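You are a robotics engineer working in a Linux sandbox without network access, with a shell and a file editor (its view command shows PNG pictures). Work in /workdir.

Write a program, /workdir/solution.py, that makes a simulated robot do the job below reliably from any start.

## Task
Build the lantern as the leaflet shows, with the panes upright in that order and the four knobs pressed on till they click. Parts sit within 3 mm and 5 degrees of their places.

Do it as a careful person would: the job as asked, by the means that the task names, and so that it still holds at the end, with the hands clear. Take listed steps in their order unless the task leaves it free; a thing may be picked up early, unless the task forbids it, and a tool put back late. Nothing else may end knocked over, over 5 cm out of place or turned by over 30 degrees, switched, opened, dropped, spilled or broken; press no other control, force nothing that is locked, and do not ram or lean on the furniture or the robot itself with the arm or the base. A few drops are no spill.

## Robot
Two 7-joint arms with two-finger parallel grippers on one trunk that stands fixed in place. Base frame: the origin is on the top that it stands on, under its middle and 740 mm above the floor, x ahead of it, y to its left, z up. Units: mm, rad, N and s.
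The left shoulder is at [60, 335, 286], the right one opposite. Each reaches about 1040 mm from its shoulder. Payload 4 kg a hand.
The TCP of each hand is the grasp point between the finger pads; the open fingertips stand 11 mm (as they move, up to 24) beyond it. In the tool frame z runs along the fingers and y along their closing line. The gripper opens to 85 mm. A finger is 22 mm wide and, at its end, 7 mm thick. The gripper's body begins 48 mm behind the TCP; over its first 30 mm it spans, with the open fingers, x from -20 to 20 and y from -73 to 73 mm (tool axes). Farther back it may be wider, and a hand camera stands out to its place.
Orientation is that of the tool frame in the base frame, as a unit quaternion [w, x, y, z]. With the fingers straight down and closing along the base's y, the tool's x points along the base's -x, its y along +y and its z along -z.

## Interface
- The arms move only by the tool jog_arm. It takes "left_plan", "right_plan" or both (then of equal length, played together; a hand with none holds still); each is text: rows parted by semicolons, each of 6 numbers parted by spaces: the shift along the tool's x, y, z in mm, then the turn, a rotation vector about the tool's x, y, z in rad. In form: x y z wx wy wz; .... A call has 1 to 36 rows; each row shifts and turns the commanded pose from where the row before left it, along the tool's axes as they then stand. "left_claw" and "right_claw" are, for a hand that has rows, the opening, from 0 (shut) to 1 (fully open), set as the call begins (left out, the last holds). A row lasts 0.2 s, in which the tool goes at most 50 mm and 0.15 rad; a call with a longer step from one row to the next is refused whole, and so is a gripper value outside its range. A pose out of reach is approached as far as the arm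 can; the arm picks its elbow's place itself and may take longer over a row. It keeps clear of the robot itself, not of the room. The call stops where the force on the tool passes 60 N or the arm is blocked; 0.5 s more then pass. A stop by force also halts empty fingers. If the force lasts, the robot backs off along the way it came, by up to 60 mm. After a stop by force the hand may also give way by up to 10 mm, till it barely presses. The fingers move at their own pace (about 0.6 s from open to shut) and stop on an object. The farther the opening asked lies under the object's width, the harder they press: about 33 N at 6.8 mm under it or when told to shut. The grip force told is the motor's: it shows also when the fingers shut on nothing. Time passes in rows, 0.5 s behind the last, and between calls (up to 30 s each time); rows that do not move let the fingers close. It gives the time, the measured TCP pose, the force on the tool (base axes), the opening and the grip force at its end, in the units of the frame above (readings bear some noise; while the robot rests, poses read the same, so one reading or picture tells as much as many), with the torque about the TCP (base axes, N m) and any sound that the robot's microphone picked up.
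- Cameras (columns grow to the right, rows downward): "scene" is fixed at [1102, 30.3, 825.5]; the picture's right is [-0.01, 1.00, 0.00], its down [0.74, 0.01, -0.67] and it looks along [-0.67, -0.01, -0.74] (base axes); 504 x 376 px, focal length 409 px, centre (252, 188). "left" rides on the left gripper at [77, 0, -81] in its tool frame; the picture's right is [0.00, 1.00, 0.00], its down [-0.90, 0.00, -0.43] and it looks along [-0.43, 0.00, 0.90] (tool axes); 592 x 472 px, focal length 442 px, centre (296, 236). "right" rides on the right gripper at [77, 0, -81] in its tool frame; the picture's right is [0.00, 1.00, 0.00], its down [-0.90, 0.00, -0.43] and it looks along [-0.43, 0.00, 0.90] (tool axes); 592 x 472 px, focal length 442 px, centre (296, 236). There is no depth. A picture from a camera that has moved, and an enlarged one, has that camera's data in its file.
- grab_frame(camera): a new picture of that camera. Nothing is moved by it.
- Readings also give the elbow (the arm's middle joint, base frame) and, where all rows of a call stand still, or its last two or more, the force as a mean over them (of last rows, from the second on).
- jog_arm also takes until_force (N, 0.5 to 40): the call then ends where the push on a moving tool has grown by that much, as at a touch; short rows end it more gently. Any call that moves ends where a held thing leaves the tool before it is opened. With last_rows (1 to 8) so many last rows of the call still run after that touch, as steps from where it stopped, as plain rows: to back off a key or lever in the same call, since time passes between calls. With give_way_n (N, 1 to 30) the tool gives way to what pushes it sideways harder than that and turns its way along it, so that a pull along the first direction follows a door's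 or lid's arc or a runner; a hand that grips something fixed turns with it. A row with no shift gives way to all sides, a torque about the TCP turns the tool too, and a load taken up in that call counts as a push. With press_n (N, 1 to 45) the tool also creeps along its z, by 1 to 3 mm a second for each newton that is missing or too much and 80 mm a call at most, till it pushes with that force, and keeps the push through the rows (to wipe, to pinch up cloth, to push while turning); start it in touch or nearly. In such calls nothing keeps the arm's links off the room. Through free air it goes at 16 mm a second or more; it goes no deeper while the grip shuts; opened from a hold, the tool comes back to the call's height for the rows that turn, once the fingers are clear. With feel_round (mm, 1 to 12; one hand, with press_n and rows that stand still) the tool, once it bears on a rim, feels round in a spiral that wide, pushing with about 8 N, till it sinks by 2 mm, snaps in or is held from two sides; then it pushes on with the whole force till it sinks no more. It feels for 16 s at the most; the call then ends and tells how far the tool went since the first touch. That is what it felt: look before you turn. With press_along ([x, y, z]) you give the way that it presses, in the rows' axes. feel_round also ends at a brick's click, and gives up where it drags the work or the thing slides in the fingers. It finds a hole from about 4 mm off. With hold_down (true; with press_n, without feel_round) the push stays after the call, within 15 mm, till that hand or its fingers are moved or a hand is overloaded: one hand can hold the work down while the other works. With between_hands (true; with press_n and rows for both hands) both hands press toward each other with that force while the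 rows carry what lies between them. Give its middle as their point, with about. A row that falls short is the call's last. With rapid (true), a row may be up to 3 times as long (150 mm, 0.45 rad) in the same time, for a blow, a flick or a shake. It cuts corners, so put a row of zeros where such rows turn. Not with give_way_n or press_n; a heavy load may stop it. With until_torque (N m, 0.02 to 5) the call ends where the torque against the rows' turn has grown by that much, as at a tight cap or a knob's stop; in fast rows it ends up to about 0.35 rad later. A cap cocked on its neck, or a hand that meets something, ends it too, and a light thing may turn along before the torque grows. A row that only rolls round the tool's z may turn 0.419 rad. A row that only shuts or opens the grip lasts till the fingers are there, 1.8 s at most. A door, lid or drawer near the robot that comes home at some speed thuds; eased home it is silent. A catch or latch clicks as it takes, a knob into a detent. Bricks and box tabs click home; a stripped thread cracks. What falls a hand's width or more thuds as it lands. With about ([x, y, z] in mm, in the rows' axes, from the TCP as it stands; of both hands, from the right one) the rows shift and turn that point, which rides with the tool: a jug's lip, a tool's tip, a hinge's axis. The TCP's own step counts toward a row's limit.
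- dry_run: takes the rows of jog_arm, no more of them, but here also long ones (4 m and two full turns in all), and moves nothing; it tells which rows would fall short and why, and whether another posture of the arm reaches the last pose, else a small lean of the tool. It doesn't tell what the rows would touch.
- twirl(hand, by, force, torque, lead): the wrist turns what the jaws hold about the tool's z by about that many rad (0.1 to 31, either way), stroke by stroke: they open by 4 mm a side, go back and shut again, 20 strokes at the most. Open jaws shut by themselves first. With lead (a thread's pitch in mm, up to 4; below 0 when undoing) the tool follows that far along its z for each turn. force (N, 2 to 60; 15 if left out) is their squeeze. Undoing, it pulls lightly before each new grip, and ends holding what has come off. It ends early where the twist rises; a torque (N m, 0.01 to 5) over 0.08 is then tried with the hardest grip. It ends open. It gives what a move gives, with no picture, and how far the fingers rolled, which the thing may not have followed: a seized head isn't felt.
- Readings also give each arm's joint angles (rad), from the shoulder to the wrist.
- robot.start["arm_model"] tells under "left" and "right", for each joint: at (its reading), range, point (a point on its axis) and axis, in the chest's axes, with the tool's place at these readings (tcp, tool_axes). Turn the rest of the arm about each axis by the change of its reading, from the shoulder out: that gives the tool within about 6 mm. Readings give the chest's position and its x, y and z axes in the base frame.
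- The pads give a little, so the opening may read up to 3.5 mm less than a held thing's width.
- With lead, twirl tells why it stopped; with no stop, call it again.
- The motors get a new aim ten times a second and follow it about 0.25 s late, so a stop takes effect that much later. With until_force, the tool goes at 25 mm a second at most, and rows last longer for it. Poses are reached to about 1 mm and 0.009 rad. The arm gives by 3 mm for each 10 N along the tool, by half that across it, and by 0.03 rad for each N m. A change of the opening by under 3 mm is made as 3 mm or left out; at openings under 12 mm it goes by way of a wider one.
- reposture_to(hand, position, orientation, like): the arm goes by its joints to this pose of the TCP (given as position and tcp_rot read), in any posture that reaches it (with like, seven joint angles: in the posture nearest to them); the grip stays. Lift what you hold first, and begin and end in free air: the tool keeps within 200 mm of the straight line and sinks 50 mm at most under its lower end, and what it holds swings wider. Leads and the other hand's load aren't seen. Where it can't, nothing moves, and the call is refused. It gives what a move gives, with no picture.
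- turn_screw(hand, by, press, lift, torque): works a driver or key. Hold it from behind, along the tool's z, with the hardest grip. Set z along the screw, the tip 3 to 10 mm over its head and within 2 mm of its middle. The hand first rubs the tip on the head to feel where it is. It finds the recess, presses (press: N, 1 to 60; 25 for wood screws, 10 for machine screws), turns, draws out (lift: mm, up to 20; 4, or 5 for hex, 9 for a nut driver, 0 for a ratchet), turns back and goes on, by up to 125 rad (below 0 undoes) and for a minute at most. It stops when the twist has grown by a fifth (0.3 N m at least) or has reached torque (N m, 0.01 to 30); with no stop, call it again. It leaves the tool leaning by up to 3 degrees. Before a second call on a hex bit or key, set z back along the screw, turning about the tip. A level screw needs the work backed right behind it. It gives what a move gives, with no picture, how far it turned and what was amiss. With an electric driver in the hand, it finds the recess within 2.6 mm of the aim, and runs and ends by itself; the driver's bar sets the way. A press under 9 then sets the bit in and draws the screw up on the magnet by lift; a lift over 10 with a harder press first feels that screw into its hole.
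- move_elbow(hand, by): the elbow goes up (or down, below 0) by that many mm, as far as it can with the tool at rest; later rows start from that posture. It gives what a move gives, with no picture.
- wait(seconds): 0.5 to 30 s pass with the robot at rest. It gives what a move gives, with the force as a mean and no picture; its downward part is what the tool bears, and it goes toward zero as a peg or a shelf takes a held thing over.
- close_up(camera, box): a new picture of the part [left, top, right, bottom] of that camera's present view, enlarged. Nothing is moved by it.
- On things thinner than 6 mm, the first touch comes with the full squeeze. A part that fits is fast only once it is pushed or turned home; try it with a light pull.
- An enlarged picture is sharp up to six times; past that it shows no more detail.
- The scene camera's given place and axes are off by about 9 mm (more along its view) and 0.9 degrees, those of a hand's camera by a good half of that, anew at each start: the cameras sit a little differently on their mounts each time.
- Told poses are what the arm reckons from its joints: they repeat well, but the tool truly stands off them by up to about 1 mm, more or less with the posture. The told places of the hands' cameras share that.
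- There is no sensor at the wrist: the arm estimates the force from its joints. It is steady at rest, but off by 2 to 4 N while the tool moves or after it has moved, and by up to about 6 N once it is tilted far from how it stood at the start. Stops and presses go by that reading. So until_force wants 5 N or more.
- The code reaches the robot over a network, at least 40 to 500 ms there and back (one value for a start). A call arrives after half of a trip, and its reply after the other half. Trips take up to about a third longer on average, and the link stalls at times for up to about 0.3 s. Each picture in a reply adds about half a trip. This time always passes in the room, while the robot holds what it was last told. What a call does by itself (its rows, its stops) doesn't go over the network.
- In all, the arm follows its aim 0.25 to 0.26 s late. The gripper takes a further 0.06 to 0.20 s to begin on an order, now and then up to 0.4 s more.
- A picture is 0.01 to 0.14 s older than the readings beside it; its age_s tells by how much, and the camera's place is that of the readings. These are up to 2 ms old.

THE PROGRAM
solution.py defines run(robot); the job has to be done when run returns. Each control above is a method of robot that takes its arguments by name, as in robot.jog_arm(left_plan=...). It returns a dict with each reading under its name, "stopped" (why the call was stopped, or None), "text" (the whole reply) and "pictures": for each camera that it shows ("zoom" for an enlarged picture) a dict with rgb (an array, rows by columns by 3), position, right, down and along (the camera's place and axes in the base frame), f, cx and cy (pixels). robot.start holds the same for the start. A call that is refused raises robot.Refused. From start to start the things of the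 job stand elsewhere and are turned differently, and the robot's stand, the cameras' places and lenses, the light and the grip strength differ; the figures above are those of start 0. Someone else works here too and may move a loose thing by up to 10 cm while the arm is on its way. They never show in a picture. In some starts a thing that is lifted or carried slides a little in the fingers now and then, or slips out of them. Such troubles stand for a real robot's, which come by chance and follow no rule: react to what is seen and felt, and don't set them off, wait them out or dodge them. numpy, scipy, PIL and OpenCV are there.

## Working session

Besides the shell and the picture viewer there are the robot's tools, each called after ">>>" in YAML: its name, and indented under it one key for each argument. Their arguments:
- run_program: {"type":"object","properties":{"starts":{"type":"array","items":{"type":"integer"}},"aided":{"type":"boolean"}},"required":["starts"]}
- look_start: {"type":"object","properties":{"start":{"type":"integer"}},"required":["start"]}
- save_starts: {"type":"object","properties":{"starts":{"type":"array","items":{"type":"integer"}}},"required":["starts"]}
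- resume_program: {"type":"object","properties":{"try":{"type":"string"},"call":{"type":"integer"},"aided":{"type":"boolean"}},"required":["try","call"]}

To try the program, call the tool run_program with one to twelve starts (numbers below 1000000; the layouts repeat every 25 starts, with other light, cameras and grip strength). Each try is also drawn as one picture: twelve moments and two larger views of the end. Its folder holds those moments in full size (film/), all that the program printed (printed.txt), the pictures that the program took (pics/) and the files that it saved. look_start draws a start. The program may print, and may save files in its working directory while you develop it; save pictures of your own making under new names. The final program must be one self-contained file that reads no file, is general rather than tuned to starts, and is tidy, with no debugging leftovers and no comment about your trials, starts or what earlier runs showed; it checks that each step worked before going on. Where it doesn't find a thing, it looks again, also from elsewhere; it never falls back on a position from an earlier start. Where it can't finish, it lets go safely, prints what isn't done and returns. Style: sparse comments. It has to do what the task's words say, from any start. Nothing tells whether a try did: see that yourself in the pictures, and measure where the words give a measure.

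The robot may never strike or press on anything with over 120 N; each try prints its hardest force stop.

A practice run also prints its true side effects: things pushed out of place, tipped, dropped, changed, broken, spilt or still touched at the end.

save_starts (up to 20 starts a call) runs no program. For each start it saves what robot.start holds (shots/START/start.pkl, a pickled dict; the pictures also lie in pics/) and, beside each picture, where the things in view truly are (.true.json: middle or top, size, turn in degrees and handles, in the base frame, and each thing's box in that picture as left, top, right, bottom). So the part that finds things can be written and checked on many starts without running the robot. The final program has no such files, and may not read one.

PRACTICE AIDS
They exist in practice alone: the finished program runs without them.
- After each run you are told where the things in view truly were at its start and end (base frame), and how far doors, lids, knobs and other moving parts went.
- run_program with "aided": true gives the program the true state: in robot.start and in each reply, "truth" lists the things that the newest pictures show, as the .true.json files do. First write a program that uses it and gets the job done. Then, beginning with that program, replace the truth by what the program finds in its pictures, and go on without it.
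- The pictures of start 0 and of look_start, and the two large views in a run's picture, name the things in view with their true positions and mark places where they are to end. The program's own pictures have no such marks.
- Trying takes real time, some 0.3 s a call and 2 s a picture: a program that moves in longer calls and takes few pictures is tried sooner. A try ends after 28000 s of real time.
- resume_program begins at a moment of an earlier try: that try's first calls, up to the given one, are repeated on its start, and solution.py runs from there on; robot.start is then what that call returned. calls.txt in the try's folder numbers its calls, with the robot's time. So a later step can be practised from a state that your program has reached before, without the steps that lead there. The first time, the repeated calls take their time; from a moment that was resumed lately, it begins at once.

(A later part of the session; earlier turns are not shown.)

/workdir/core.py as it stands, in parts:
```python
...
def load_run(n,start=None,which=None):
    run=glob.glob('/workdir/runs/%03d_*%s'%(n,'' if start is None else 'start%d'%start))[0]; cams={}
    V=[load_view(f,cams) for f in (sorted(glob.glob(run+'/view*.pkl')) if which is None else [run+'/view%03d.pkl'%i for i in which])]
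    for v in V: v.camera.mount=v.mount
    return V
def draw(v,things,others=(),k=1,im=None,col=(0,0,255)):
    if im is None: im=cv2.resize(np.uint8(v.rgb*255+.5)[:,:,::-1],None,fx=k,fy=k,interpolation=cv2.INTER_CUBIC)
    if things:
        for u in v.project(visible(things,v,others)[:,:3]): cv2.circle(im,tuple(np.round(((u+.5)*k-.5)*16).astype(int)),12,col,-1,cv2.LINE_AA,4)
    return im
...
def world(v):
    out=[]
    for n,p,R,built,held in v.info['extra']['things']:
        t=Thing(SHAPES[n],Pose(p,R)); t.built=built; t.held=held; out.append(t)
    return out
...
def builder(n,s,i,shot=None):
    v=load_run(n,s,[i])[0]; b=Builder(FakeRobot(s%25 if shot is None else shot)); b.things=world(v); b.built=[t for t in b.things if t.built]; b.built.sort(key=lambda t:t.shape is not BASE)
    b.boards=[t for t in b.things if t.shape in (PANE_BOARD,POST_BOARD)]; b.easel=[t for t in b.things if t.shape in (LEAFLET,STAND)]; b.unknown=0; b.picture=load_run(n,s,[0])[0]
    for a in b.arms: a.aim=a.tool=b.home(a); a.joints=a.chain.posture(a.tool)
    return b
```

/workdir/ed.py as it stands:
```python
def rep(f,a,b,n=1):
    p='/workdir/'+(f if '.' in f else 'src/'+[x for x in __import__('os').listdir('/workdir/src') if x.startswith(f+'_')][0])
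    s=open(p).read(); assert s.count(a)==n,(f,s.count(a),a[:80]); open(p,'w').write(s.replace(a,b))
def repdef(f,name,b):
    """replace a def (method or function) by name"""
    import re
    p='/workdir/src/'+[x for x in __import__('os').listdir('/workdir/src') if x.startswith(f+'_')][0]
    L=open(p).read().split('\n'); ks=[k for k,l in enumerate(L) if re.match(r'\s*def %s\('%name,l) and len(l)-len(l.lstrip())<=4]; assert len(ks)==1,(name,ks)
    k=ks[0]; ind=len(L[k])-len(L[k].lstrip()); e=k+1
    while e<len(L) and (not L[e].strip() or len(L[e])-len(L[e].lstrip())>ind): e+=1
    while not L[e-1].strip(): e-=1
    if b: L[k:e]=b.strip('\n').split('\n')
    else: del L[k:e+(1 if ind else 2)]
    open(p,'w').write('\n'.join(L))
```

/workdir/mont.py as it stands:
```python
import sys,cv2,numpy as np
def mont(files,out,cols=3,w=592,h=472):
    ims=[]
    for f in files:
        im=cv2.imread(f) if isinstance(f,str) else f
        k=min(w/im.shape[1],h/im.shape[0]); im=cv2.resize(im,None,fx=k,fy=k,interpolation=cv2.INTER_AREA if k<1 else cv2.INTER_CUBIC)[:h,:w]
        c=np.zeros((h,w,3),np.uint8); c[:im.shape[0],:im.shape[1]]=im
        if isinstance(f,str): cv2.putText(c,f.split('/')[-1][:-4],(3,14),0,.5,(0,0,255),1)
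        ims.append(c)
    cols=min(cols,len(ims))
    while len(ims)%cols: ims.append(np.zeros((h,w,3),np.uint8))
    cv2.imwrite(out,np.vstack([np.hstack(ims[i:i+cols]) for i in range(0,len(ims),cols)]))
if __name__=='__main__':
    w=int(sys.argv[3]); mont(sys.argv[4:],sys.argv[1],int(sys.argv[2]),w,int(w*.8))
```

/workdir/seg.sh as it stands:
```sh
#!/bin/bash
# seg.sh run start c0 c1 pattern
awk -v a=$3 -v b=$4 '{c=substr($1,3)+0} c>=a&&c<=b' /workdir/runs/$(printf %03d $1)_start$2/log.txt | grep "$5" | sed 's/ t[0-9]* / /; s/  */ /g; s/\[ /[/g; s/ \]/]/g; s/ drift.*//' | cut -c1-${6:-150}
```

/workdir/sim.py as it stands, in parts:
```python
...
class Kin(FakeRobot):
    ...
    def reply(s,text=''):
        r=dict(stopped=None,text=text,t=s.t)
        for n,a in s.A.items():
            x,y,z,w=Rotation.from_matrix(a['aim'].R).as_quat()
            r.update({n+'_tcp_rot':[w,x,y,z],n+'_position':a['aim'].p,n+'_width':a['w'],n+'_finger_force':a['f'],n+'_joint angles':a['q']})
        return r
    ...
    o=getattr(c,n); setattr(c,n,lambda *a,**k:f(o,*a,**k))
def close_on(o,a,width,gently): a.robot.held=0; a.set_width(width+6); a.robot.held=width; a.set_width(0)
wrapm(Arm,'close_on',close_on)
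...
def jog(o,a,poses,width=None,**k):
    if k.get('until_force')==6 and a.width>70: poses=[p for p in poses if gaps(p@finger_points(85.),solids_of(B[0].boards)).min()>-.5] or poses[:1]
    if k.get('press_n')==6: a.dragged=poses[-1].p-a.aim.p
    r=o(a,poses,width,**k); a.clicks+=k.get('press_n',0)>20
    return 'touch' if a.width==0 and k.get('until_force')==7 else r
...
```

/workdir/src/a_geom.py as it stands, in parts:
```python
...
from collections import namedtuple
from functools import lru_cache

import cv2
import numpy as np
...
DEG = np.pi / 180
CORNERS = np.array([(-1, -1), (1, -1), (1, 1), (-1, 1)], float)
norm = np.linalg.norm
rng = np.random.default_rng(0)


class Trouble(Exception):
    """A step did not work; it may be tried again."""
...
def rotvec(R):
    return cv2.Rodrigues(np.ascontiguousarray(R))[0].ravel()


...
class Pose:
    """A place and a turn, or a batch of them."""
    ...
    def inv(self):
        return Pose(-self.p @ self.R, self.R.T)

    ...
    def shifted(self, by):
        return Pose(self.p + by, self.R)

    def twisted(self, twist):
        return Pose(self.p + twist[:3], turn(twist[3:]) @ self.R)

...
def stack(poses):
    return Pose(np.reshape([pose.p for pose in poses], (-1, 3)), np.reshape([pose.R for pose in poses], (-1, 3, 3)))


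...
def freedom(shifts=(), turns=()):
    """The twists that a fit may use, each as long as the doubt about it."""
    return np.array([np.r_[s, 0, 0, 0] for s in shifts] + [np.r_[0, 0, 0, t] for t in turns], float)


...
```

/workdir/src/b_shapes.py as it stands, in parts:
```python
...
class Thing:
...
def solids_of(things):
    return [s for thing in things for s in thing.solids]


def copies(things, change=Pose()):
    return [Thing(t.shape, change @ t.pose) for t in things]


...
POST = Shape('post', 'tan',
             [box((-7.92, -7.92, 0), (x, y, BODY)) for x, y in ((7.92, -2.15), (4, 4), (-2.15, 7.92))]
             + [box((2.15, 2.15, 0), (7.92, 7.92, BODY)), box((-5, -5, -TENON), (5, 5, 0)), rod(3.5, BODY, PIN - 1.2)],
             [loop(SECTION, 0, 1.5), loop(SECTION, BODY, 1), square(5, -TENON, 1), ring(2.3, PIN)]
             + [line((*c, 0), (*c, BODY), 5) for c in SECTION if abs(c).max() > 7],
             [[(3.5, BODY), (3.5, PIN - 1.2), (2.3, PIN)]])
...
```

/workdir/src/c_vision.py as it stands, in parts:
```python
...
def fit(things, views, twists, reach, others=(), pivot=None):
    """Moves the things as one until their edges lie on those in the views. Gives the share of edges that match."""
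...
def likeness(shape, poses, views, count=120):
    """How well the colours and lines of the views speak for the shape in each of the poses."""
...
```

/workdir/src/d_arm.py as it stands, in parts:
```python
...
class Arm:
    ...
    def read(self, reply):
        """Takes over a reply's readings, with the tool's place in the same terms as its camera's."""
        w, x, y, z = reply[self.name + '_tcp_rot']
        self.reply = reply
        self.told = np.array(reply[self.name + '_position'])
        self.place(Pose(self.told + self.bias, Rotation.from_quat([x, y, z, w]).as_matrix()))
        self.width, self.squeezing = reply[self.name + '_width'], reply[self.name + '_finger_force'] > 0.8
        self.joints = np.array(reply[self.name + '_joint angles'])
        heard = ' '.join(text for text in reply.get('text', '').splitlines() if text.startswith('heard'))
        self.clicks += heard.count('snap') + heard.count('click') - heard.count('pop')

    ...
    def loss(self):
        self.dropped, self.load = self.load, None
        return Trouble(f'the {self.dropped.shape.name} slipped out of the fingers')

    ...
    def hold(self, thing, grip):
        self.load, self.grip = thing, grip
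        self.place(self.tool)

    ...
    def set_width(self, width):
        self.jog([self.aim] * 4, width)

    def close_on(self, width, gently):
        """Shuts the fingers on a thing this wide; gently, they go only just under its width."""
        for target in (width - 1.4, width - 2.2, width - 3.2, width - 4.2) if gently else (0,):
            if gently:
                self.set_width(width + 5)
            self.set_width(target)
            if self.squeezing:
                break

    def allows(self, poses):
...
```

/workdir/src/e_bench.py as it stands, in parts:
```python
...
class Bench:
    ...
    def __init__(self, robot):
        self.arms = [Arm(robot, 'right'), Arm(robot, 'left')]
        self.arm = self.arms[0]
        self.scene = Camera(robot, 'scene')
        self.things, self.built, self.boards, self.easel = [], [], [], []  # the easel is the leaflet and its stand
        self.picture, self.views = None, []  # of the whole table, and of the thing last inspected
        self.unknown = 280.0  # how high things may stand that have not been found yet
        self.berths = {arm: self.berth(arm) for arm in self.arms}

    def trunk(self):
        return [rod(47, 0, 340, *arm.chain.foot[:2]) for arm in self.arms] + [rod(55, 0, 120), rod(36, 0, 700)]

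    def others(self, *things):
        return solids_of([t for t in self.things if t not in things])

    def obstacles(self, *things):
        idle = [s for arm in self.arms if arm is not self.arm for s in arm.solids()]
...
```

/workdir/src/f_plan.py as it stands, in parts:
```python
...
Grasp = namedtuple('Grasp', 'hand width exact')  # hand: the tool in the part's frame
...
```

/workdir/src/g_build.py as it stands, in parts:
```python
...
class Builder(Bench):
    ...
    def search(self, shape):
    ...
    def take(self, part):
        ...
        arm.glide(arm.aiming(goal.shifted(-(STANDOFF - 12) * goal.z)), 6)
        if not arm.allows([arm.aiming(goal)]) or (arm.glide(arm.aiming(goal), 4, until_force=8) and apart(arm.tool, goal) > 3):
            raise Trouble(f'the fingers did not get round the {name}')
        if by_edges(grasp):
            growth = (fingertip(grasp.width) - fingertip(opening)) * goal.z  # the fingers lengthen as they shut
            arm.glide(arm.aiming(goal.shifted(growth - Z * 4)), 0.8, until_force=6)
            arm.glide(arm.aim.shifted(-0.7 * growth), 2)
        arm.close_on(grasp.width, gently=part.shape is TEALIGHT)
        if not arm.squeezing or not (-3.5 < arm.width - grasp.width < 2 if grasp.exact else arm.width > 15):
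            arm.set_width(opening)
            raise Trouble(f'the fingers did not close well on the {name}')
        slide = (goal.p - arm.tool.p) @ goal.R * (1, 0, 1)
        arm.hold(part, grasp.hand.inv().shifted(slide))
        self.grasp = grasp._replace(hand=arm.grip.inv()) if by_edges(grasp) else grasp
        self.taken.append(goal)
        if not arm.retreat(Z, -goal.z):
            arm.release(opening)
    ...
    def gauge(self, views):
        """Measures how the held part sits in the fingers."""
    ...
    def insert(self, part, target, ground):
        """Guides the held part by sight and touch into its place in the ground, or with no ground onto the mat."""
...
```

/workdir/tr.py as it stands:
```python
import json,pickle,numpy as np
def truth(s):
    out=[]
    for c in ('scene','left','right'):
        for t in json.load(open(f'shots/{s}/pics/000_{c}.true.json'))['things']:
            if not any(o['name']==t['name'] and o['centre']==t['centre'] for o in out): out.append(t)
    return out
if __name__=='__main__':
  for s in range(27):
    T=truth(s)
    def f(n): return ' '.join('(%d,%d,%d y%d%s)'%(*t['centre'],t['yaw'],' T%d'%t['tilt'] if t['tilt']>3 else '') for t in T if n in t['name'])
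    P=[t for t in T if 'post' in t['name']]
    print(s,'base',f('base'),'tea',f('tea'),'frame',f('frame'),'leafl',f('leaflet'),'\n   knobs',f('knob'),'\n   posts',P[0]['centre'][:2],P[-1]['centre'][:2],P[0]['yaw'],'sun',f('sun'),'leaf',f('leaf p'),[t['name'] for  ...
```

```bash
cd /workdir; python3 - <<'E'
from ed import *
rep('g','''        arm = self.arm
        part, axes, pivot = arm.load, arm.tool.R.T, arm.tool @ (Z * 12)
        firm = freedom(axes * [[0.7], [0.4], [0.7]], axes * 0.6 * DEG)
        results = []
        for doubt in (0, 1, 2.5):
            trial = copies([part])
            if doubt:
                fit(trial, views, firm * np.c_[[4 * doubt, 1, 5 * doubt, 1, 6 * doubt, 1]], 8 * doubt, self.others(part), pivot)
            fit(trial, views, firm, 2.5, self.others(part), pivot)
            results.append((fit(trial, views, firm / 2, 1.2, self.others(part), pivot) - 0.015 * doubt, trial[0].pose))
        share, pose = max(results, key=lambda result: result[0])
        if share < 0.35:
            raise Trouble(f'the {part.shape.name} is not seen in the fingers') if arm.squeezing else arm.loss()
''','''        def measured(guess, doubt, penalty):
            trial = [Thing(part.shape, guess)]
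            if doubt:
                fit(trial, views, firm * np.c_[[4 * doubt, 1, 5 * doubt, 1, 6 * doubt, 1]], 8 * doubt, others, pivot)
            fit(trial, views, firm, 2.5, others, pivot)
            return fit(trial, views, firm / 2, 1.2, others, pivot) - penalty, trial[0].pose

        arm = self.arm
        part, others, axes, pivot = arm.load, self.others(arm.load), arm.tool.R.T, arm.tool @ (Z * 12)
        firm = freedom(axes * [[0.7], [0.4], [0.7]], axes * 0.6 * DEG)
        results = [measured(part.pose, doubt, 0.015 * doubt) for doubt in (0, 1, 2.5)]
        if max(share for share, _ in results) < 0.68:  # it may have slid far between the pads
            slides = rng.normal(0, 1, (2000, 3)) @ freedom(axes[::2] * 14, axes[1:2] * 10 * DEG)
            guesses = stack([Pose(pivot).twisted(slide) for slide in slides]) @ part.pose.shifted(-pivot)
            results += [measured(guesses[k], 0.5, 0.06) for k in np.argsort(-likeness(part.shape, guesses, views))[:5]]
        share, pose = max(results, key=lambda result: result[0])
        if share < 0.35:
            raise Trouble(f'the {part.shape.name} is not seen in the fingers') if arm.squeeze > 0.8 else arm.loss()
''')
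rep('g',"if not arm.squeezing or not","if arm.squeeze < 0.8 or not")
rep('d',"self.width, self.squeezing = reply[self.name + '_width'], reply[self.name + '_finger_force'] > 0.8","self.width, self.squeeze = reply[self.name + '_width'], reply[self.name + '_finger_force']")
rep('d',"        self.jog([self.aim] * 4, width)\n","        return self.jog([self.aim] * 4, width)\n")
repdef('d','close_on','''
    def close_on(self, width, gently):
        """Shuts the fingers on a thing this wide; gently, they go only as far under its width as a steady hold needs."""
        for target in width - np.array([1.4, 1.6, 1.9, 2.3, 2.8, 3.5, 4.2]) if gently else (0,):
            if gently:
                self.set_width(width + 5)
            if not self.set_width(target) and self.squeeze > 1.5:
                break
''')
E
grep -n "squeez" src/*.py sim.py dev_*.py core.py | cut -c1-140
cat > tgauge.py <<'E'
from core import *
import time
def trial(n,s,i):
    V=load_run(n,s,[i,i+1])
    if V[1].camera.name!='scene': V=V[:1]
    b=builder(n,s,i); a=b.arm; ex=V[-1].info['extra']; b.things=world(V[-1]); b.built=[t for t in b.things if t.built]
    a.tool=Pose(*ex['tool']); part=[t for t in b.things if t.held][0]; a.hold(part,a.tool.inv()@part.pose); a.squeeze=30
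    g0=a.grip; b.grasp=Grasp(g0.inv(),16,True); t=time.process_time()
    try: r=b.gauge(V)
    except Trouble: r=0
    return part.shape.name,round(r,2),(a.grip@part.shape.centre).round(1),(rotvec(a.grip.R@g0.R.T)/DEG).round(1),((a.grip@part.shape.centre)-(g0@part.shape.centre)).round(1),round(time.process_time()-t,1)
if __name__=='__main__':
  for i in range(71,93,2): print(i,*trial(38,194,i))
E
python3 tgauge.py
```

```text
src/d_arm.py:195:        self.width, self.squeeze = reply[self.name + '_width'], reply[self.name + '_finger_force']
src/d_arm.py:284:            if not self.set_width(target) and self.squeeze > 1.5:
src/g_build.py:216:        if arm.squeeze < 0.8 or not (-3.5 < arm.width - grasp.width < 2 if grasp.exact else arm.width > 15):
src/g_build.py:270:            raise Trouble(f'the {part.shape.name} is not seen in the fingers') if arm.squeeze > 0.8 else arm.loss()
71 post 0.36 [-16.8  -0.3  69. ] [0.3 0.4 0.1] [ 2.4 -0.3 25.4] 0.6
73 post 0.6 [-9.5 -1.7 50. ] [1.4 2.6 0. ] [ 9.6 -1.7  6.5] 0.6
75 post 0.63 [-6.6 -0.9 55.5] [ 0.4 -5.4  0.4] [ 6.6  0.4 10.8] 0.8
77 post 0.73 [-6.2 -0.7 53.7] [-0.1 -5.9  0.6] [6.9 0.6 8.9] 0.5
79 post 0.64 [-5.6 -0.7 55. ] [ 0.  -0.9  0.2] [ 8.6  0.7 16.2] 0.8
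81 post 0 [-14.2  -1.4  38.8] [0. 0. 0.] [0. 0. 0.] 1.1
83 post 0.38 [-0.2 -0.1 59. ] [-0.7  7.7 -0. ] [14.   1.2 20.2] 1.1
85 post 0.68 [-6.3 -1.1 53.7] [-0.1 -2.   1.1] [ 7.9  0.2 14.9] 0.5
87 post 0.76 [-7.  -0.6 54.8] [-0.  -4.4  0.7] [-3.   0.5  8.5] 0.1
89 post 0.76 [-7.1 -0.8 55.9] [0.2 0.2 0. ] [-1.9  0.2  4.3] 0.3
91 post 0.79 [-7.1 -0.8 55.6] [ 0.   0.3 -0. ] [ 0.2 -0.   0.2] 0.3
```

```bash
cd /workdir; cat > /tmp/g.py <<'E'
import sys; sys.path.insert(0,'/workdir')
from core import *
def setup(i):
    V=load_run(38,194,[i,i+1]); ex=V[-1].info['extra']; T=world(V[-1]); part=[t for t in T if t.held][0]; tool=Pose(*ex['tool']); return V,T,part,tool
V,T,part,tool=setup(91); G=tool.inv()@part.pose
ims=[]
for i in (71,73,81,83):
    V,T,part,tool=setup(i); others=solids_of([t for t in T if t is not part])
    true=Thing(POST,tool@G); axes=tool.R.T; pivot=tool@(Z*12)
    firm = freedom(axes * [[0.7], [0.4], [0.7]], axes * 0.6 * DEG)
    d=true.pose@part.pose.inv()
    print(i,'shift',tool.R.T@(d@pivot-pivot),'rot',tool.R.T@rotvec(d.R)/DEG,'like true',likeness(POST,true.pose,V),[likeness(POST,true.pose,[v]).round(2) for v in V],'share',fit(copies([true]),V,firm,2.5,others,pivot))
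    slides = rng.normal(0, 1, (2000, 3)) @ freedom(axes[::2] * 14, axes[1:2] * 10 * DEG)
    guesses = stack([Pose(pivot).twisted(slide) for slide in slides]) @ part.pose.shifted(-pivot)
    L=likeness(POST,guesses,V)
    for k in np.argsort(-L)[:5]: print('   ',L[k].round(2),(tool.R.T@slides[k,:3]).round(1),(tool.y@slides[k,3:]/DEG).round(1))
    ims+= [draw(V[0],[true],others)[:376,:504],draw(V[1],[true],others)[:376,:504]]
cv2.imwrite('v/a.png',np.vstack([np.hstack(ims[:4]),np.hstack(ims[4:])]))
E
python3 /tmp/g.py
```

```text
71 shift [11.46 -0.03 11.74] rot [0.74 0.55 1.11] like true 0.414793157755705 [np.float64(0.42), np.float64(0.38)] share 0.6632968783378601
    0.41 [-10.5   0.   38.8] 1.6
    0.38 [11.6  0.  10.3] 2.3
    0.36 [11.5  0.   7.6] 2.0
    0.35 [ 8.6  0.  14.9] 0.7
    0.34 [11.1  0.  11.2] 0.6
73 shift [11.46 -0.03 11.74] rot [0.74 0.55 1.11] like true 0.5308922477910673 [np.float64(0.51), np.float64(0.56)] share 0.7587403059005737
    0.53 [-1.8 -0.  19.9] 2.3
    0.51 [5.9 0.  8.4] 2.5
    0.51 [-0.7 -0.   4.7] 9.9
    0.51 [ 5.5  0.  -1.7] 6.4
    0.51 [ 5.9  0.  -6.6] 7.8
81 shift [ 7.7   0.63 17.17] rot [-0.18 -1.99  0.69] like true 0.5645198044297989 [np.float64(0.61), np.float64(0.5)] share 0.7427693009376526
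    0.62 [18.2  0.   2.8] 7.9
    0.6 [13.5  0.   8.9] 9.8
    0.59 [13.9  0.  13.3] 3.6
    0.58 [13.3  0.   8.5] 10.5
    0.58 [13.5  0.  13.1] 0.4
83 shift [ 7.7   0.63 17.17] rot [-0.18 -1.99  0.69] like true 0.464198816943601 [np.float64(0.57), np.float64(0.36)] share 0.7535937428474426
    0.61 [13.5  0.  13.6] 9.6
    0.59 [19.1 -0.   4.1] 10.7
    0.59 [ 9.2  0.  19.1] 8.6
    0.59 [16.3 -0.   6.9] 8.4
    0.58 [ 7.   0.  20.5] 10.8
```

View /workdir/v/a.png

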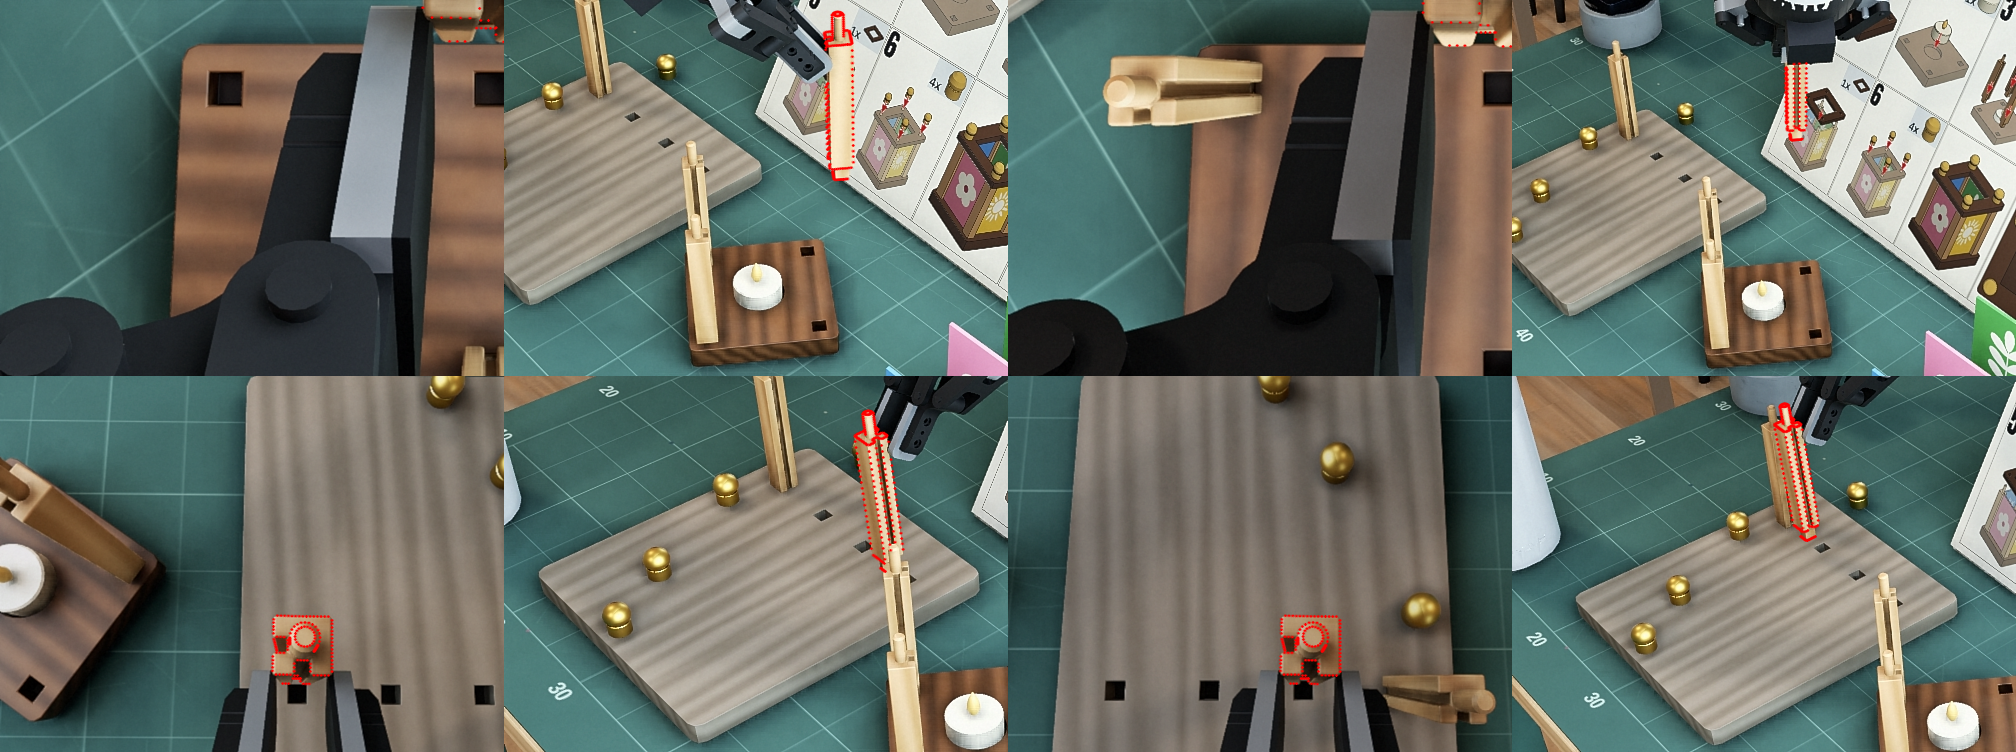

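```bash
cd /workdir; python3 - <<'E'
from ed import *
rep('g','''        results = [measured(part.pose, doubt, 0.015 * doubt) for doubt in (0, 1, 2.5)]
        if max(share for share, _ in results) < 0.68:  # it may have slid far between the pads
            slides = rng.normal(0, 1, (2000, 3)) @ freedom(axes[::2] * 14, axes[1:2] * 10 * DEG)
            guesses = stack([Pose(pivot).twisted(slide) for slide in slides]) @ part.pose.shifted(-pivot)
            results += [measured(guesses[k], 0.5, 0.06) for k in np.argsort(-likeness(part.shape, guesses, views))[:5]]
        share, pose = max(results, key=lambda result: result[0])
''','''        share, pose = max((measured(part.pose, doubt, 0.015 * doubt) for doubt in (0, 1, 2.5)), key=first)
        for spread in (1, 0.4):  # it may have slid far between the pads
            if share < 0.68:
                slides = rng.normal(0, spread, (1500, 3)) @ freedom(axes[::2] * 14, axes[1:2] * 4 * DEG)
                guesses = stack([Pose(pivot).twisted(slide) for slide in slides]) @ (part.pose if spread == 1 else pose).shifted(-pivot)
                likely = np.argsort(-likeness(part.shape, guesses, views))[:60:4]
                share, pose = max([(share, pose)] + [measured(guesses[k], 0.7, 0.06) for k in likely], key=first)
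''')
rep('a','from functools import lru_cache\n','from functools import lru_cache\nfrom operator import itemgetter\n')
rep('a','norm = np.linalg.norm\n','norm = np.linalg.norm\nfirst, second = itemgetter(0), itemgetter(1)\n')
E
grep -n "first\b\|second\b\|key=lambda result" src/*.py | cut -c1-170; python3 tgauge.py; python3 tgauge.py | wc -l
```

```text
src/a_geom.py:19:first, second = itemgetter(0), itemgetter(1)
src/c_vision.py:248:    """Poses in which the shape, resting in one of the given ways, fills a patch of its colour; the likeliest first."""
src/c_vision.py:334:        best = max(best, (trial, fit(trial, [view], loose(1, 0.5), 2, others)), key=lambda result: result[1])
src/c_vision.py:342:    first = things[0].pose
src/c_vision.py:354:        pose = first.twisted(np.r_[x[6:8], -first.p[2], 0, 0, x[8]])
src/c_vision.py:361:    displace(things, pose @ first.inv())
src/d_arm.py:269:        """Moves a little along the first of the ways that is in reach. Tells whether nothing hindered that."""
src/e_bench.py:42:        results = sorted((improve(guess, scale) for guess in guesses), key=lambda result: -result[0])[:keep]
src/e_bench.py:156:        """A picture from the first of the tool's poses that the arm can take, in a list; else an empty list."""
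src/e_bench.py:234:            (best,), share = max((locate([t], views[0], others) for t in [thing] + proposals(2)), key=lambda result: result[1])
src/e_bench.py:253:        """Fresh pictures, first round the given places and then of the whole table."""
src/f_plan.py:121:        """Each arm, pose of its shut fingers on the part and shift that would draw it into the open; the best first."""
src/g_build.py:55:            first = [k for k, seat in enumerate(PANE_SEATS) if self.mounted(PANES[0], seat)]
src/g_build.py:56:            sides = [(k + PANES.index(shape)) % 4 for k in first or range(4)]
src/g_build.py:71:        """Places on the mat with room round them, the roomiest first."""
src/g_build.py:122:        """A loose part of this shape, freshly seen; one that has gone astray comes first."""
src/g_build.py:169:        """How to take the part. One that has tumbled may first be laid where it can best be stood up."""
src/g_build.py:263:        share, pose = max((measured(part.pose, doubt, 0.015 * doubt) for doubt in (0, 1, 2.5)), key=first)
src/g_build.py:269:                share, pose = max([(share, pose)] + [measured(guesses[k], 0.7, 0.06) for k in likely], key=first)
71 post 0.64 [-6.6 -0.8 55.8] [1.4 0.5 1. ] [12.5 -0.8 12.2] 1.8
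73 post 0.71 [-6.8 -1.3 54.6] [1.2 0.5 0.4] [12.4 -1.3 11. ] 1.7
75 post 0.63 [-6.6 -0.9 55.5] [ 0.4 -5.3  0.3] [ 6.6  0.4 10.8] 3.6
77 post 0.77 [-6.8 -0.7 54.6] [-0.1 -5.9  0.6] [6.3 0.6 9.8] 1.0
79 post 0.64 [-5.6 -0.7 55. ] [ 0.1 -0.9  0.1] [ 8.6  0.7 16.2] 3.2
81 post 0.7 [-7.4 -0.5 55.6] [-0.7 -2.1  1. ] [ 6.8  0.8 16.8] 2.2
83 post 0.72 [-7.5 -0.5 55.3] [-0.6 -2.3  0.6] [ 6.7  0.9 16.5] 2.4
85 post 0.69 [-6.2 -0.8 54.8] [-0.3 -1.3  0.9] [ 7.9  0.6 16. ] 1.0
87 post 0.74 [-7.  -0.6 54.8] [-0.  -4.4  0.7] [-3.   0.5  8.5] 0.9
89 post 0.76 [-7.1 -0.8 55.9] [0.2 0.2 0. ] [-1.9  0.2  4.3] 0.3
91 post 0.79 [-7.1 -0.8 55.7] [ 0.   0.3 -0. ] [ 0.2 -0.   0.2] 0.3
11
```

```bash
cd /workdir; python3 - <<'E'
from ed import *
rep('a','from operator import itemgetter\n','')
rep('a','first, second = itemgetter(0), itemgetter(1)\n','')
rep('g','''        share, pose = max((measured(part.pose, doubt, 0.015 * doubt) for doubt in (0, 1, 2.5)), key=first)
        for spread in (1, 0.4):  # it may have slid far between the pads
            if share < 0.68:
                slides = rng.normal(0, spread, (1500, 3)) @ freedom(axes[::2] * 14, axes[1:2] * 4 * DEG)
                guesses = stack([Pose(pivot).twisted(slide) for slide in slides]) @ (part.pose if spread == 1 else pose).shifted(-pivot)
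                likely = np.argsort(-likeness(part.shape, guesses, views))[:60:4]
                share, pose = max([(share, pose)] + [measured(guesses[k], 0.7, 0.06) for k in likely], key=first)
''','''        results = [measured(part.pose, doubt, 0.015 * doubt) for doubt in (0, 1, 2.5)]
        for spread in (1, 0.4, 0):
            share, pose = max(results, key=lambda result: result[0])
            if spread and share < 0.66:  # it may have slid far between the pads
                slides = rng.normal(0, spread, (1500, 3)) @ freedom(axes[::2] * 14, axes[1:2] * 4 * DEG)
                guesses = stack([Pose(pivot).twisted(slide) for slide in slides]) @ pose.shifted(-pivot)
                results += [measured(guesses[k], 0.7, 0.06) for k in np.argsort(-likeness(part.shape, guesses, views))[:60:4]]
''')
E
python3 tgauge.py
cat > /tmp/g2.py <<'E'
import sys; sys.path.insert(0,'/workdir')
from tgauge import *
import re
n=0
for d in sorted(glob.glob('runs/03[68]_*')):
    r,s=int(d[5:8]),int(d.split('start')[1])
    for l in open(d+'/log.txt'):
        m=re.search(r' v(\d+)\].*gauge (\d) ([\d.]+)',l)
        if m and float(m[3])<0.675 and m[2]=='2' and s!=194:
            out=trial(r,s,int(m[1])-1); n+=1
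            print(s,m[1],m[3],*out[:2],*out[3:], l.split('gauge')[1].strip()[7:30])
E
time python3 /tmp/g2.py
```

```text
71 post 0.57 [-7.2 -0.7 56.6] [0.2 0.4 0.1] [12.  -0.7 13. ] 1.8
73 post 0.61 [-9.4 -1.7 49.8] [ 1.5  2.6 -0.1] [ 9.7 -1.7  6.2] 1.8
75 post 0 [-13.2  -1.3  44.7] [0. 0. 0.] [0. 0. 0.] 3.3
77 post 0.77 [-6.8 -0.8 54.6] [-0.  -5.9  0.6] [6.3 0.6 9.8] 1.0
79 post 0.64 [-5.6 -0.7 55. ] [-0.  -0.9  0.3] [ 8.6  0.7 16.2] 3.1
81 post 0.7 [-7.4 -0.5 55.6] [-0.7 -2.1  1. ] [ 6.8  0.8 16.8] 2.3
83 post 0.72 [-7.6 -0.4 55.3] [-0.7 -2.3  0.7] [ 6.6  1.  16.5] 2.3
85 post 0.68 [-6.2 -0.5 55.7] [-0.4 -0.8  0.4] [ 8.   0.8 16.9] 1.1
87 post 0.74 [-7.  -0.6 54.8] [-0.1 -4.4  0.7] [-3.   0.5  8.5] 0.9
89 post 0.76 [-7.1 -0.8 55.9] [0.2 0.2 0. ] [-1.9  0.2  4.3] 0.3
91 post 0.79 [-7.1 -0.8 55.7] [ 0.   0.3 -0. ] [ 0.2 -0.   0.2] 0.3
184 28 0.66 tealight 0.65 [-0.1 -1.1  0. ] [ 0.6  0.5 -1.3] 1.4 [ 0.35  0.51 -1.39] [-0
185 165 0.63 knob 0.65 [ 0.1 -0.2 -0. ] [-0.2  0.   0.1] 1.3 [0.29 0.2  0.62] [ 0.12
186 17 0.65 tealight 0.62 [-0.4 -0.7 -0. ] [ 1.3  0.3 -1.7] 1.3 [0.11 0.26 0.16] [-0.08
187 18 0.66 tealight 0.65 [ 1.3 -2.1  0.2] [ 0.6  0.1 -0.8] 1.3 [-0.71  0.21  1.41] [ 1
188 17 0.61 tealight 0.6 [ 0.2 -1.7  0. ] [-0.6  0.  -0.2] 1.4 [-0.09  0.03 -0.29] [0.
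188 124 0.67 knob 0.6 [ 0.   0.1 -0. ] [-0.2 -0.1  0.3] 1.3 [ 0.31 -0.01  0.27] [ 0
188 126 0.66 knob 0.66 [ 0.1  0.2 -0. ] [ 0.1 -0.1 -0.1] 0.1 [ 0.33 -0.05  0.22] [ 0
188 140 0.67 knob 0.67 [-0.  0.  0.] [-0.2 -0.1  0.1] 0.1 [ 0.01 -0.05  0.41] [ 0
189 17 0.64 tealight 0.63 [-0.  -1.5  0. ] [ 1.8  0.2 -2.5] 1.5 [ 0.18  0.26 -0.49] [-0
189 19 0.67 tealight 0.68 [-0.1  0.4  0. ] [ 0. -0. -0.] 0.1 [ 0.13  0.26 -0.49] [-0
190 17 0.61 tealight 0.62 [0.3 0.2 0. ] [-0.2 -0.2  0.8] 1.5 [-0.95 -0.22  1.03] [0.
190 19 0.62 tealight 0.62 [-0.   0.2 -0. ] [0.  0.  0.1] 1.4 [-0.91 -0.17  1.13] [0.
191 17 0.63 tealight 0.63 [0.  0.3 0. ] [ 0.7 -0.1 -0.1] 1.3 [-0.02 -0.06  0.21] [-0
192 17 0.64 tealight 0.66 [ 0.4 -1.2  0. ] [ 0.7  0.4 -1.1] 1.4 [-0.03  0.45  0.33] [ 0
193 17 0.66 tealight 0.62 [-0.4 -1.7 -0. ] [ 0.6  0.  -0.7] 1.3 [ 0.93  0.02 -1.03] [-0
193 19 0.67 tealight 0.66 [-0.   0.2 -0. ] [-0. -0. -0.] 0.1 [ 0.92 -0.01 -1.1 ] [-0
196 17 0.59 tealight 0.71 [-0.1 -0.5  0. ] [ 0.8 -0.1 -1. ] 0.1 [ 0.36 -0.11 -0.78] [-0
196 138 0.63 knob 0.68 [-0.9 -2.   0.1] [ 0.1  0.7 -0.7] 1.0 [ 0.21  0.06 -1.7 ] [-0
197 29 0.6 tealight 0.53 [ 0.3 -4.1  0.4] [1.1 0.1 0.6] 1.4 2.35 0.3  0.33] [ 0.29 
197 31 0.66 tealight 0.59 [0.  0.1 0. ] [ 0.3 -0.1 -0.3] 1.4 [2.38 0.32 0.14] [ 0.46
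198 23 0.65 tealight 0.62 [-0.1 -0.  -0. ] [ 0.1 -0.1  0.9] 1.4 [ 0.25 -0.15  1.49] [ 0
198 25 0.66 tealight 0.66 [ 0.1 -1.1  0. ] [ 0.5  0.  -1.1] 0.1 [ 0.11 -0.16  1.76] [ 0
199 17 0.66 tealight 0.62 [ 0.   0.4 -0. ] [-0.3 -0.1  0. ] 1.4 [ 0.09 -0.09  0.56] [ 0
199 19 0.67 tealight 0.66 [ 0.1  0.2 -0. ] [-0.   0.   0.1] 0.1 [ 0.03 -0.06  0.71] [ 0
200 17 0.66 tealight 0.64 [ 0.1 -1.  -0. ] [-1.   0.1  0.6] 1.4 [-1.57  0.21  1.31] [-0
201 23 0.65 tealight 0.66 [ 0.  -2.6 -0. ] [-0.2  0.3  0.6] 1.3 [-0.45  0.3   0.92] [ 0
201 68 0.65 post 0.72 [-0.2 -1.1 -0.6] [-0.4  0.2 -0.3] 0.3 [ 2.65  0.06 -2.12] [-0
201 72 0.67 post 0.68 [-0.3  0.3 -0.5] [-0.   0.2  0.1] 0.3 [ 2.1   0.18 -1.66] [-0
201 127 0.67 frame 0.68 [-0.6 -0.6 -0.7] [ 0.4  0.3 -1.7] 0.1 [ 0.41  0.11 -1.05] [-0
201 129 0.66 frame 0.66 [-0.2 -0.4 -0.1] [ 0.1 -0.  -0.2] 3.0 [ 0.41  0.1  -0.89] [-0
203 17 0.65 tealight 0.65 [ 0.3 -0.2 -0. ] [ 0.8  0.2 -1.2] 1.4 [ 0.13  0.21 -0.83] [ 0
204 17 0.67 tealight 0.67 [0.  0.4 0. ] [ 0.1 -0.1 -0.1] 0.1 [-0.57 -0.09  0.26] [0.
205 27 0.66 tealight 0.64 [ 0.1 -0.8 -0. ] [ 0.2  0.1 -0.3] 1.5 [0.28 0.11 0.26] [ 0.08
real	0m36.165s
user	0m37.431s
sys	0m0.368s
```

```bash
cd /workdir; python3 - <<'E'
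from ed import *
rep('g','''        for spread in (1, 0.4, 0):
            share, pose = max(results, key=lambda result: result[0])
            if spread and share < 0.66:  # it may have slid far between the pads
                slides = rng.normal(0, spread, (1500, 3)) @ freedom(axes[::2] * 14, axes[1:2] * 4 * DEG)
                guesses = stack([Pose(pivot).twisted(slide) for slide in slides]) @ pose.shifted(-pivot)
                results += [measured(guesses[k], 0.7, 0.06) for k in np.argsort(-likeness(part.shape, guesses, views))[:60:4]]
''','''        if max(share for share, _ in results) < 0.66:  # it may have slid far between the pads
            slides = rng.normal(0, 1, (2500, 3)) @ freedom(axes[::2] * 14, axes[1:2] * 4 * DEG)
            guesses = stack([Pose(pivot).twisted(slide) for slide in slides]) @ part.pose.shifted(-pivot)
            results += [measured(guesses[k], 0.7, 0.06) for k in np.argsort(-likeness(part.shape, guesses, views))[:120:4]]
        share, pose = max(results, key=lambda result: result[0])
''')
E
cat > /tmp/g3.py <<'E'
import sys; sys.path.insert(0,'/workdir')
from tgauge import *
for i in range(71,87,2):
    R=[trial(38,194,i) for _ in range(4)]
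    print(i,[(r[1],round(float(norm(r[2]-(-7.1,-.8,55.7))),1)) for r in R],R[0][-1])
E
python3 /tmp/g3.py
```

```text
71 [(0.63, 0.5), (0.63, 0.5), (0.57, 1.0), (0.63, 0.5)] 1.7
73 [(0.71, 1.5), (0.6, 7.2), (0.66, 2.1), (0.66, 2.1)] 1.8
75 [(0.63, 0.5), (0.63, 0.5), (0.63, 0.5), (0.63, 0.5)] 3.4
77 [(0.77, 1.1), (0.77, 1.1), (0.73, 1.0), (0.77, 1.2)] 1.7
79 [(0.64, 1.7), (0.64, 1.7), (0.64, 1.7), (0.64, 1.7)] 3.1
81 [(0.7, 0.4), (0.7, 0.4), (0.7, 0.4), (0.7, 0.4)] 4.3
83 [(0.72, 0.6), (0.72, 0.6), (0.72, 0.6), (0.72, 0.7)] 4.3
85 [(0.69, 1.3), (0.69, 1.1), (0.69, 1.3), (0.69, 1.3)] 1.7
```

```bash
cd /workdir; ./seg.sh 38 201 175 240 'plan\|took\|gauge\|TROUBLE\|PUT\|inspect\|off\|lower\|pressed' 170; echo; ./seg.sh 38 202 525 640 'plan\|took\|TROUBLE\|PUT\|inspect\|jog_arm' 200; echo; ./seg.sh 38 197 30 97 'sight\|real\|inspect' 230
```

```text
[c177 v50] inspect True post c[225.2 -135.3 68.] yaw-0.3 lean0.0/9
[c177 v50] plan post right tilt 0 True [0. 0. 98.] 30 [255.57 0.87 113.57 0. 0. 0.7] cost 1 [] cpu 42
[c186 v51] took post c[225.3 -135.2 98.5] yaw-1.0 lean0.2/-0 width 16.0 37.1
[c191 v53] gauge 2 0.78 [-0.35 0.25 0.78] [0.1 -0.03 -0.03]
[c191 v53] off [0.71 0.22 155.44] [0.05 0.11 -0.12]
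[c195 v55] gauge 2 0.77 [-0.63 0.26 0.37] [0.07 0.15 0.1]
[c195 v55] off [0.02 -0.04 16.56] [0.21 0.05 -0.06]
[c197 v55] pressed 12 [409.12 -146.62 117.37] [-0.1, -2.0, 8.4] 16.0
[c197 v55] lower True [-0.45 0.82 -0.78] [0.94 -0.02 -0.42]
[c201 v57] PUT False post c[408.7 -147.4 69.5] yaw-78.2 lean0.5/179 [0.32 -1.04 -2.63] [0.49 -0.11 0.49]
[c201 v57] TROUBLE the post does not sit in its place
[c212 v60] inspect True post c[409.9 -147.4 72.3] yaw-79.2 lean0.1/103
[c221 v63] inspect True post c[173. -135.4 68.] yaw-0.7 lean0.2/5
[c221 v63] plan post right tilt 8 True [0. 1.83 97.88] 30 [263.22 1.12 113.51 -0.05 0.12 0.44] cost 1 [] cpu 51
[c230 v64] took post c[173.3 -134.2 97.7] yaw-0.9 lean0.4/-75 width 16.0 36.5
[c235 v66] gauge 2 0.74 [0.59 0.03 -0.54] [0.25 0.24 0.04]
[c235 v66] off [-0.24 2.66 156.41] [0.47 0.2 -0.32]
[c239 v68] gauge 2 0.65 [2.65 0.06 -2.12] [-0.05 -1.2 -0.87]
[c239 v68] off [-0.04 -1.55 17.03] [-0.95 0. 0.67]

[c525 v166] inspect True knob c[135.1 -340.5 9.] yaw128.8 lean81.4/-139
[c525 v166] plan knob left tilt 105 True [-20.61 0. 12.65] 26.4 [634.64 -1.27 29.64 -0.41 -0.1 1.99] cost 22 [11, 11, 11, 11, 11, 11, 11, 11, 11, 11, 11, 11, 11, 11, 11, 11, 11, 11, 11, 11, 11, 11, 11
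[c550 v173] TROUBLE the fingers did not get round the knob
[c563 v176] inspect True knob c[134.8 -340.5 8.9] yaw128.2 lean80.4/-139
[c563 v176] plan knob left tilt 105 True [-20.61 0. 12.65] 26.4 [633.08 -1.27 29.46 -0.42 -0.1 1.98] cost 25 [11, 11, 11, 11, 11, 11, 11, 11, 11, 11, 11, 11, 11, 11, 11, 11, 11, 11, 11, 11, 11, 11, 11
[c571 v177] TROUBLE the fingers did not get round the knob
[c584 v180] inspect True knob c[135. -340.4 9.1] yaw128.4 lean80.8/-139
[c584 v180] plan knob right tilt 128 True [20.13 0. 6.38] 26.4 [293.16 0.44 28.21 -0.15 0.8 -2.85] cost 32 [11, 11, 11, 11, 11, 11, 11, 11, 11, 11, 11, 11, 11, 11, 11, 11, 11, 11, 11, 11, 11, 11, 11, 
[c594 v181] took knob c[152.6 -328.3 30.3] yaw14.2 lean80.9/-140 width 19.2 39.9
[c602 v182] PUT False knob c[520.4 -300.5 9.4] yaw-28.3 lean84.7/150 [59.59 -116.43 -121.56] [1.69 -84.67 2.09]
[c602 v182] TROUBLE the knob does not sit in its place
[c611 v185] inspect True knob c[520.8 -301.7 9.] yaw-28.3 lean84.4/150
[c611 v185] plan knob right tilt 90 True [-18. 0. 13.] 33.4 [487.05 0.03 27.12 0.05 0.08 -0.56] cost 13 [11, 11, 11, 11, 11, 11, 11, 11, 11, 11, 11, 11, 11, 11, 11, 11, 11, 11, 11, 11, 11, 11, 11, 11,
[c620 v186] took knob c[521.2 -302.3 39.6] yaw150.7 lean84.4/150 width 19.2 39.8
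[c628 v187] PUT False knob c[439.4 -300.3 9.6] yaw-1.2 lean84.1/-0 [-107.62 -129.15 -121.47] [-1.66 84.06 1.67]
[c628 v187] TROUBLE the knob does not sit in its place
[c638 v190] inspect True knob c[440.3 -300.6 8.9] yaw-0.9 lean82.1/-0
[c638 v190] plan knob right tilt 38 True [16.14 0. 25.82] 33.4 [611.48 0.05 26.99 0.04 0.78 -0.05] cost 5 [11, 11, 11, 11, 11, 11, 11, 11, 11, 11, 11, 11, 11, 11, 11, 11, 11, 11, 11, 11, 11, 11, 11, 1

[c35 v8] sightings ['leaflet c[499.3 25.3 132.4] yaw-0.3 lean62.0/-90', 'leaflet c[417.6 27.2 132.4] yaw0.8 lean62.0/-89', 'leaflet c[612.7 25.6 132.4] yaw-1.0 lean62.0/-91', 'leaflet c[583.9 24.8 132.4] yaw-1.3 lean62.0/-91']
[c35 v8] sightings ['pane rack c[781.8 -201.4 54.] yaw0.3 lean0.0/0', 'pane rack c[781.9 -143.1 54.] yaw0.3 lean0.0/0']
[c41 v10] inspect True pane rack c[781.1 -202.4 53.4] yaw-0.6 lean0.0/0
[c41 v10] sightings ['frame c[841.7 -151.1 14.] yaw-179.1 lean0.0/0']
[c41 v10] sightings ['post rack c[790.8 -199.8 66.4] yaw0.9 lean0.0/0', 'post rack c[797.8 -206.4 66.4] yaw-177.6 lean0.0/0']
[c47 v12] inspect False post rack c[790.8 -199.8 66.4] yaw0.9 lean0.0/0
[c53 v14] inspect False post rack c[797.8 -206.4 66.4] yaw-177.6 lean0.0/0
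[c54 v15] sightings ['post rack c[790. -200.4 66.4] yaw0.3 lean0.0/0', 'post rack c[790.2 -204.2 66.4] yaw178.6 lean0.0/0']
[c57 v16] sightings ['post rack c[251.5 -194.3 66.4] yaw-1.0 lean0.0/0', 'post rack c[254.9 -200.5 66.4] yaw-86.8 lean0.0/0']
[c63 v18] inspect True post rack c[252.2 -193.4 66.9] yaw-0.8 lean0.0/0
[c63 v18] sightings ['tealight c[394. -178.8 18.3] yaw93.8 lean90.0/4']
[c63 v18] sightings ['knob c[233.8 -347.8 11.3] yaw-99.7 lean140.0/170', 'knob c[145.9 -162.4 27.3] yaw-95.2 lean140.0/175', 'knob c[196.7 -193.2 27.3] yaw-88.9 lean140.0/-179', 'knob c[62. -240.4 11.3] yaw-87.8 lean140.0/-178']
[c72 v21] real False tealight c[394.1 -179.5 18.9] yaw82.7 lean85.1/1 0.5 [394, 394]
[c72 v21] inspect False tealight c[394. -178.8 18.3] yaw93.8 lean90.0/4
[c72 v21] sightings []
[c78 v23] sightings ['tealight c[394.9 -178.7 18.3] yaw91.9 lean90.0/2', 'tealight c[380.7 -187.2 34.3] yaw-95.9 lean90.0/174', 'tealight c[363.5 -175.2 18.3] yaw-91.4 lean90.0/179', 'tealight c[363.4 -193.8 18.3] yaw-93.8 lean90.
[c87 v26] real True tealight c[394.1 -179.2 18.9] yaw92.3 lean85.4/4 0.51 [395, 395]
[c87 v26] inspect True tealight c[394.1 -179.2 18.9] yaw92.3 lean85.4/4
```

```bash
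cd /workdir; python3 - <<'E'
import glob,re,numpy as np
for shape in ('tealight','knob'):
  rows=[]
  for f in sorted(glob.glob('runs/0[23]*/log.txt')):
    if int(f[5:8])<22: continue
    L=open(f).read().split('\n'); last=None
    for k,l in enumerate(L):
        m=re.search(r'likeliest \d+ %s c\[(.*?)\] yaw\S+ lean([\d.]+)\S* ([\d.]+) ([\d.]+)'%shape,l)
        if m: last=(m[1],float(m[2]),float(m[3]),float(m[4]))
        m=re.search(r'inspect (\w+) %s'%shape,l)
        if m and last:
            p=np.array(last[0].split(),float)
            took=[np.array(x.split(),float) for x in re.findall(r'took %s c\[(.*?)\]'%shape,'\n'.join(L[k:]))]
            near=any(np.linalg.norm((t-p)[:2])<22 for t in took)
            rows.append((last[2],last[3],m[1],near,f[5:-8],p.round(),last[1]))
  print(shape,len(rows))
  for r in sorted(rows,key=lambda r:r[0]):
    if 0.4<r[0]<0.57 and r[1]>0.3 and '187' not in r[4]: print('  ',*r)
E
```

```text
tealight 169
   0.41 0.95 False False 023_start123 [295. 325.  18.] 88.4
   0.41 0.95 False False 023_start123 [295. 325.  18.] 88.4
   0.43 0.54 True False 023_start123 [445. 248.  20.] 103.3
   0.44 0.54 True False 023_start123 [446. 249.  20.] 103.4
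   0.45 0.79 True False 023_start123 [441. 248.  15.] 91.0
   0.46 0.62 True False 023_start123 [443. 247.  20.] 104.1
   0.46 0.62 True False 023_start123 [443. 247.  20.] 104.1
   0.46 0.76 True False 023_start123 [446. 244.  19.] 86.7
   0.47 0.69 True False 023_start123 [441. 248.  17.] 89.8
   0.47 0.8 True False 023_start123 [442. 250.  17.] 95.1
   0.47 0.8 True False 023_start123 [442. 250.  17.] 95.1
   0.47 0.77 True False 023_start123 [441. 247.  18.] 89.5
   0.47 0.83 True False 023_start123 [441. 248.  14.] 91.3
   0.5 0.82 False True 038_start197 [ 394. -180.   19.] 85.1
   0.51 0.86 True True 038_start197 [ 394. -179.   19.] 85.4
   0.53 0.88 True False 029_start172 [ 381. -181.   18.] 94.6
   0.54 0.93 True False 023_start123 [442. 249.  18.] 85.3
   0.55 0.77 True False 023_start123 [270. 318.  19.] 89.0
   0.56 0.85 True False 029_start172 [ 396. -181.   19.] 88.1
knob 612
```

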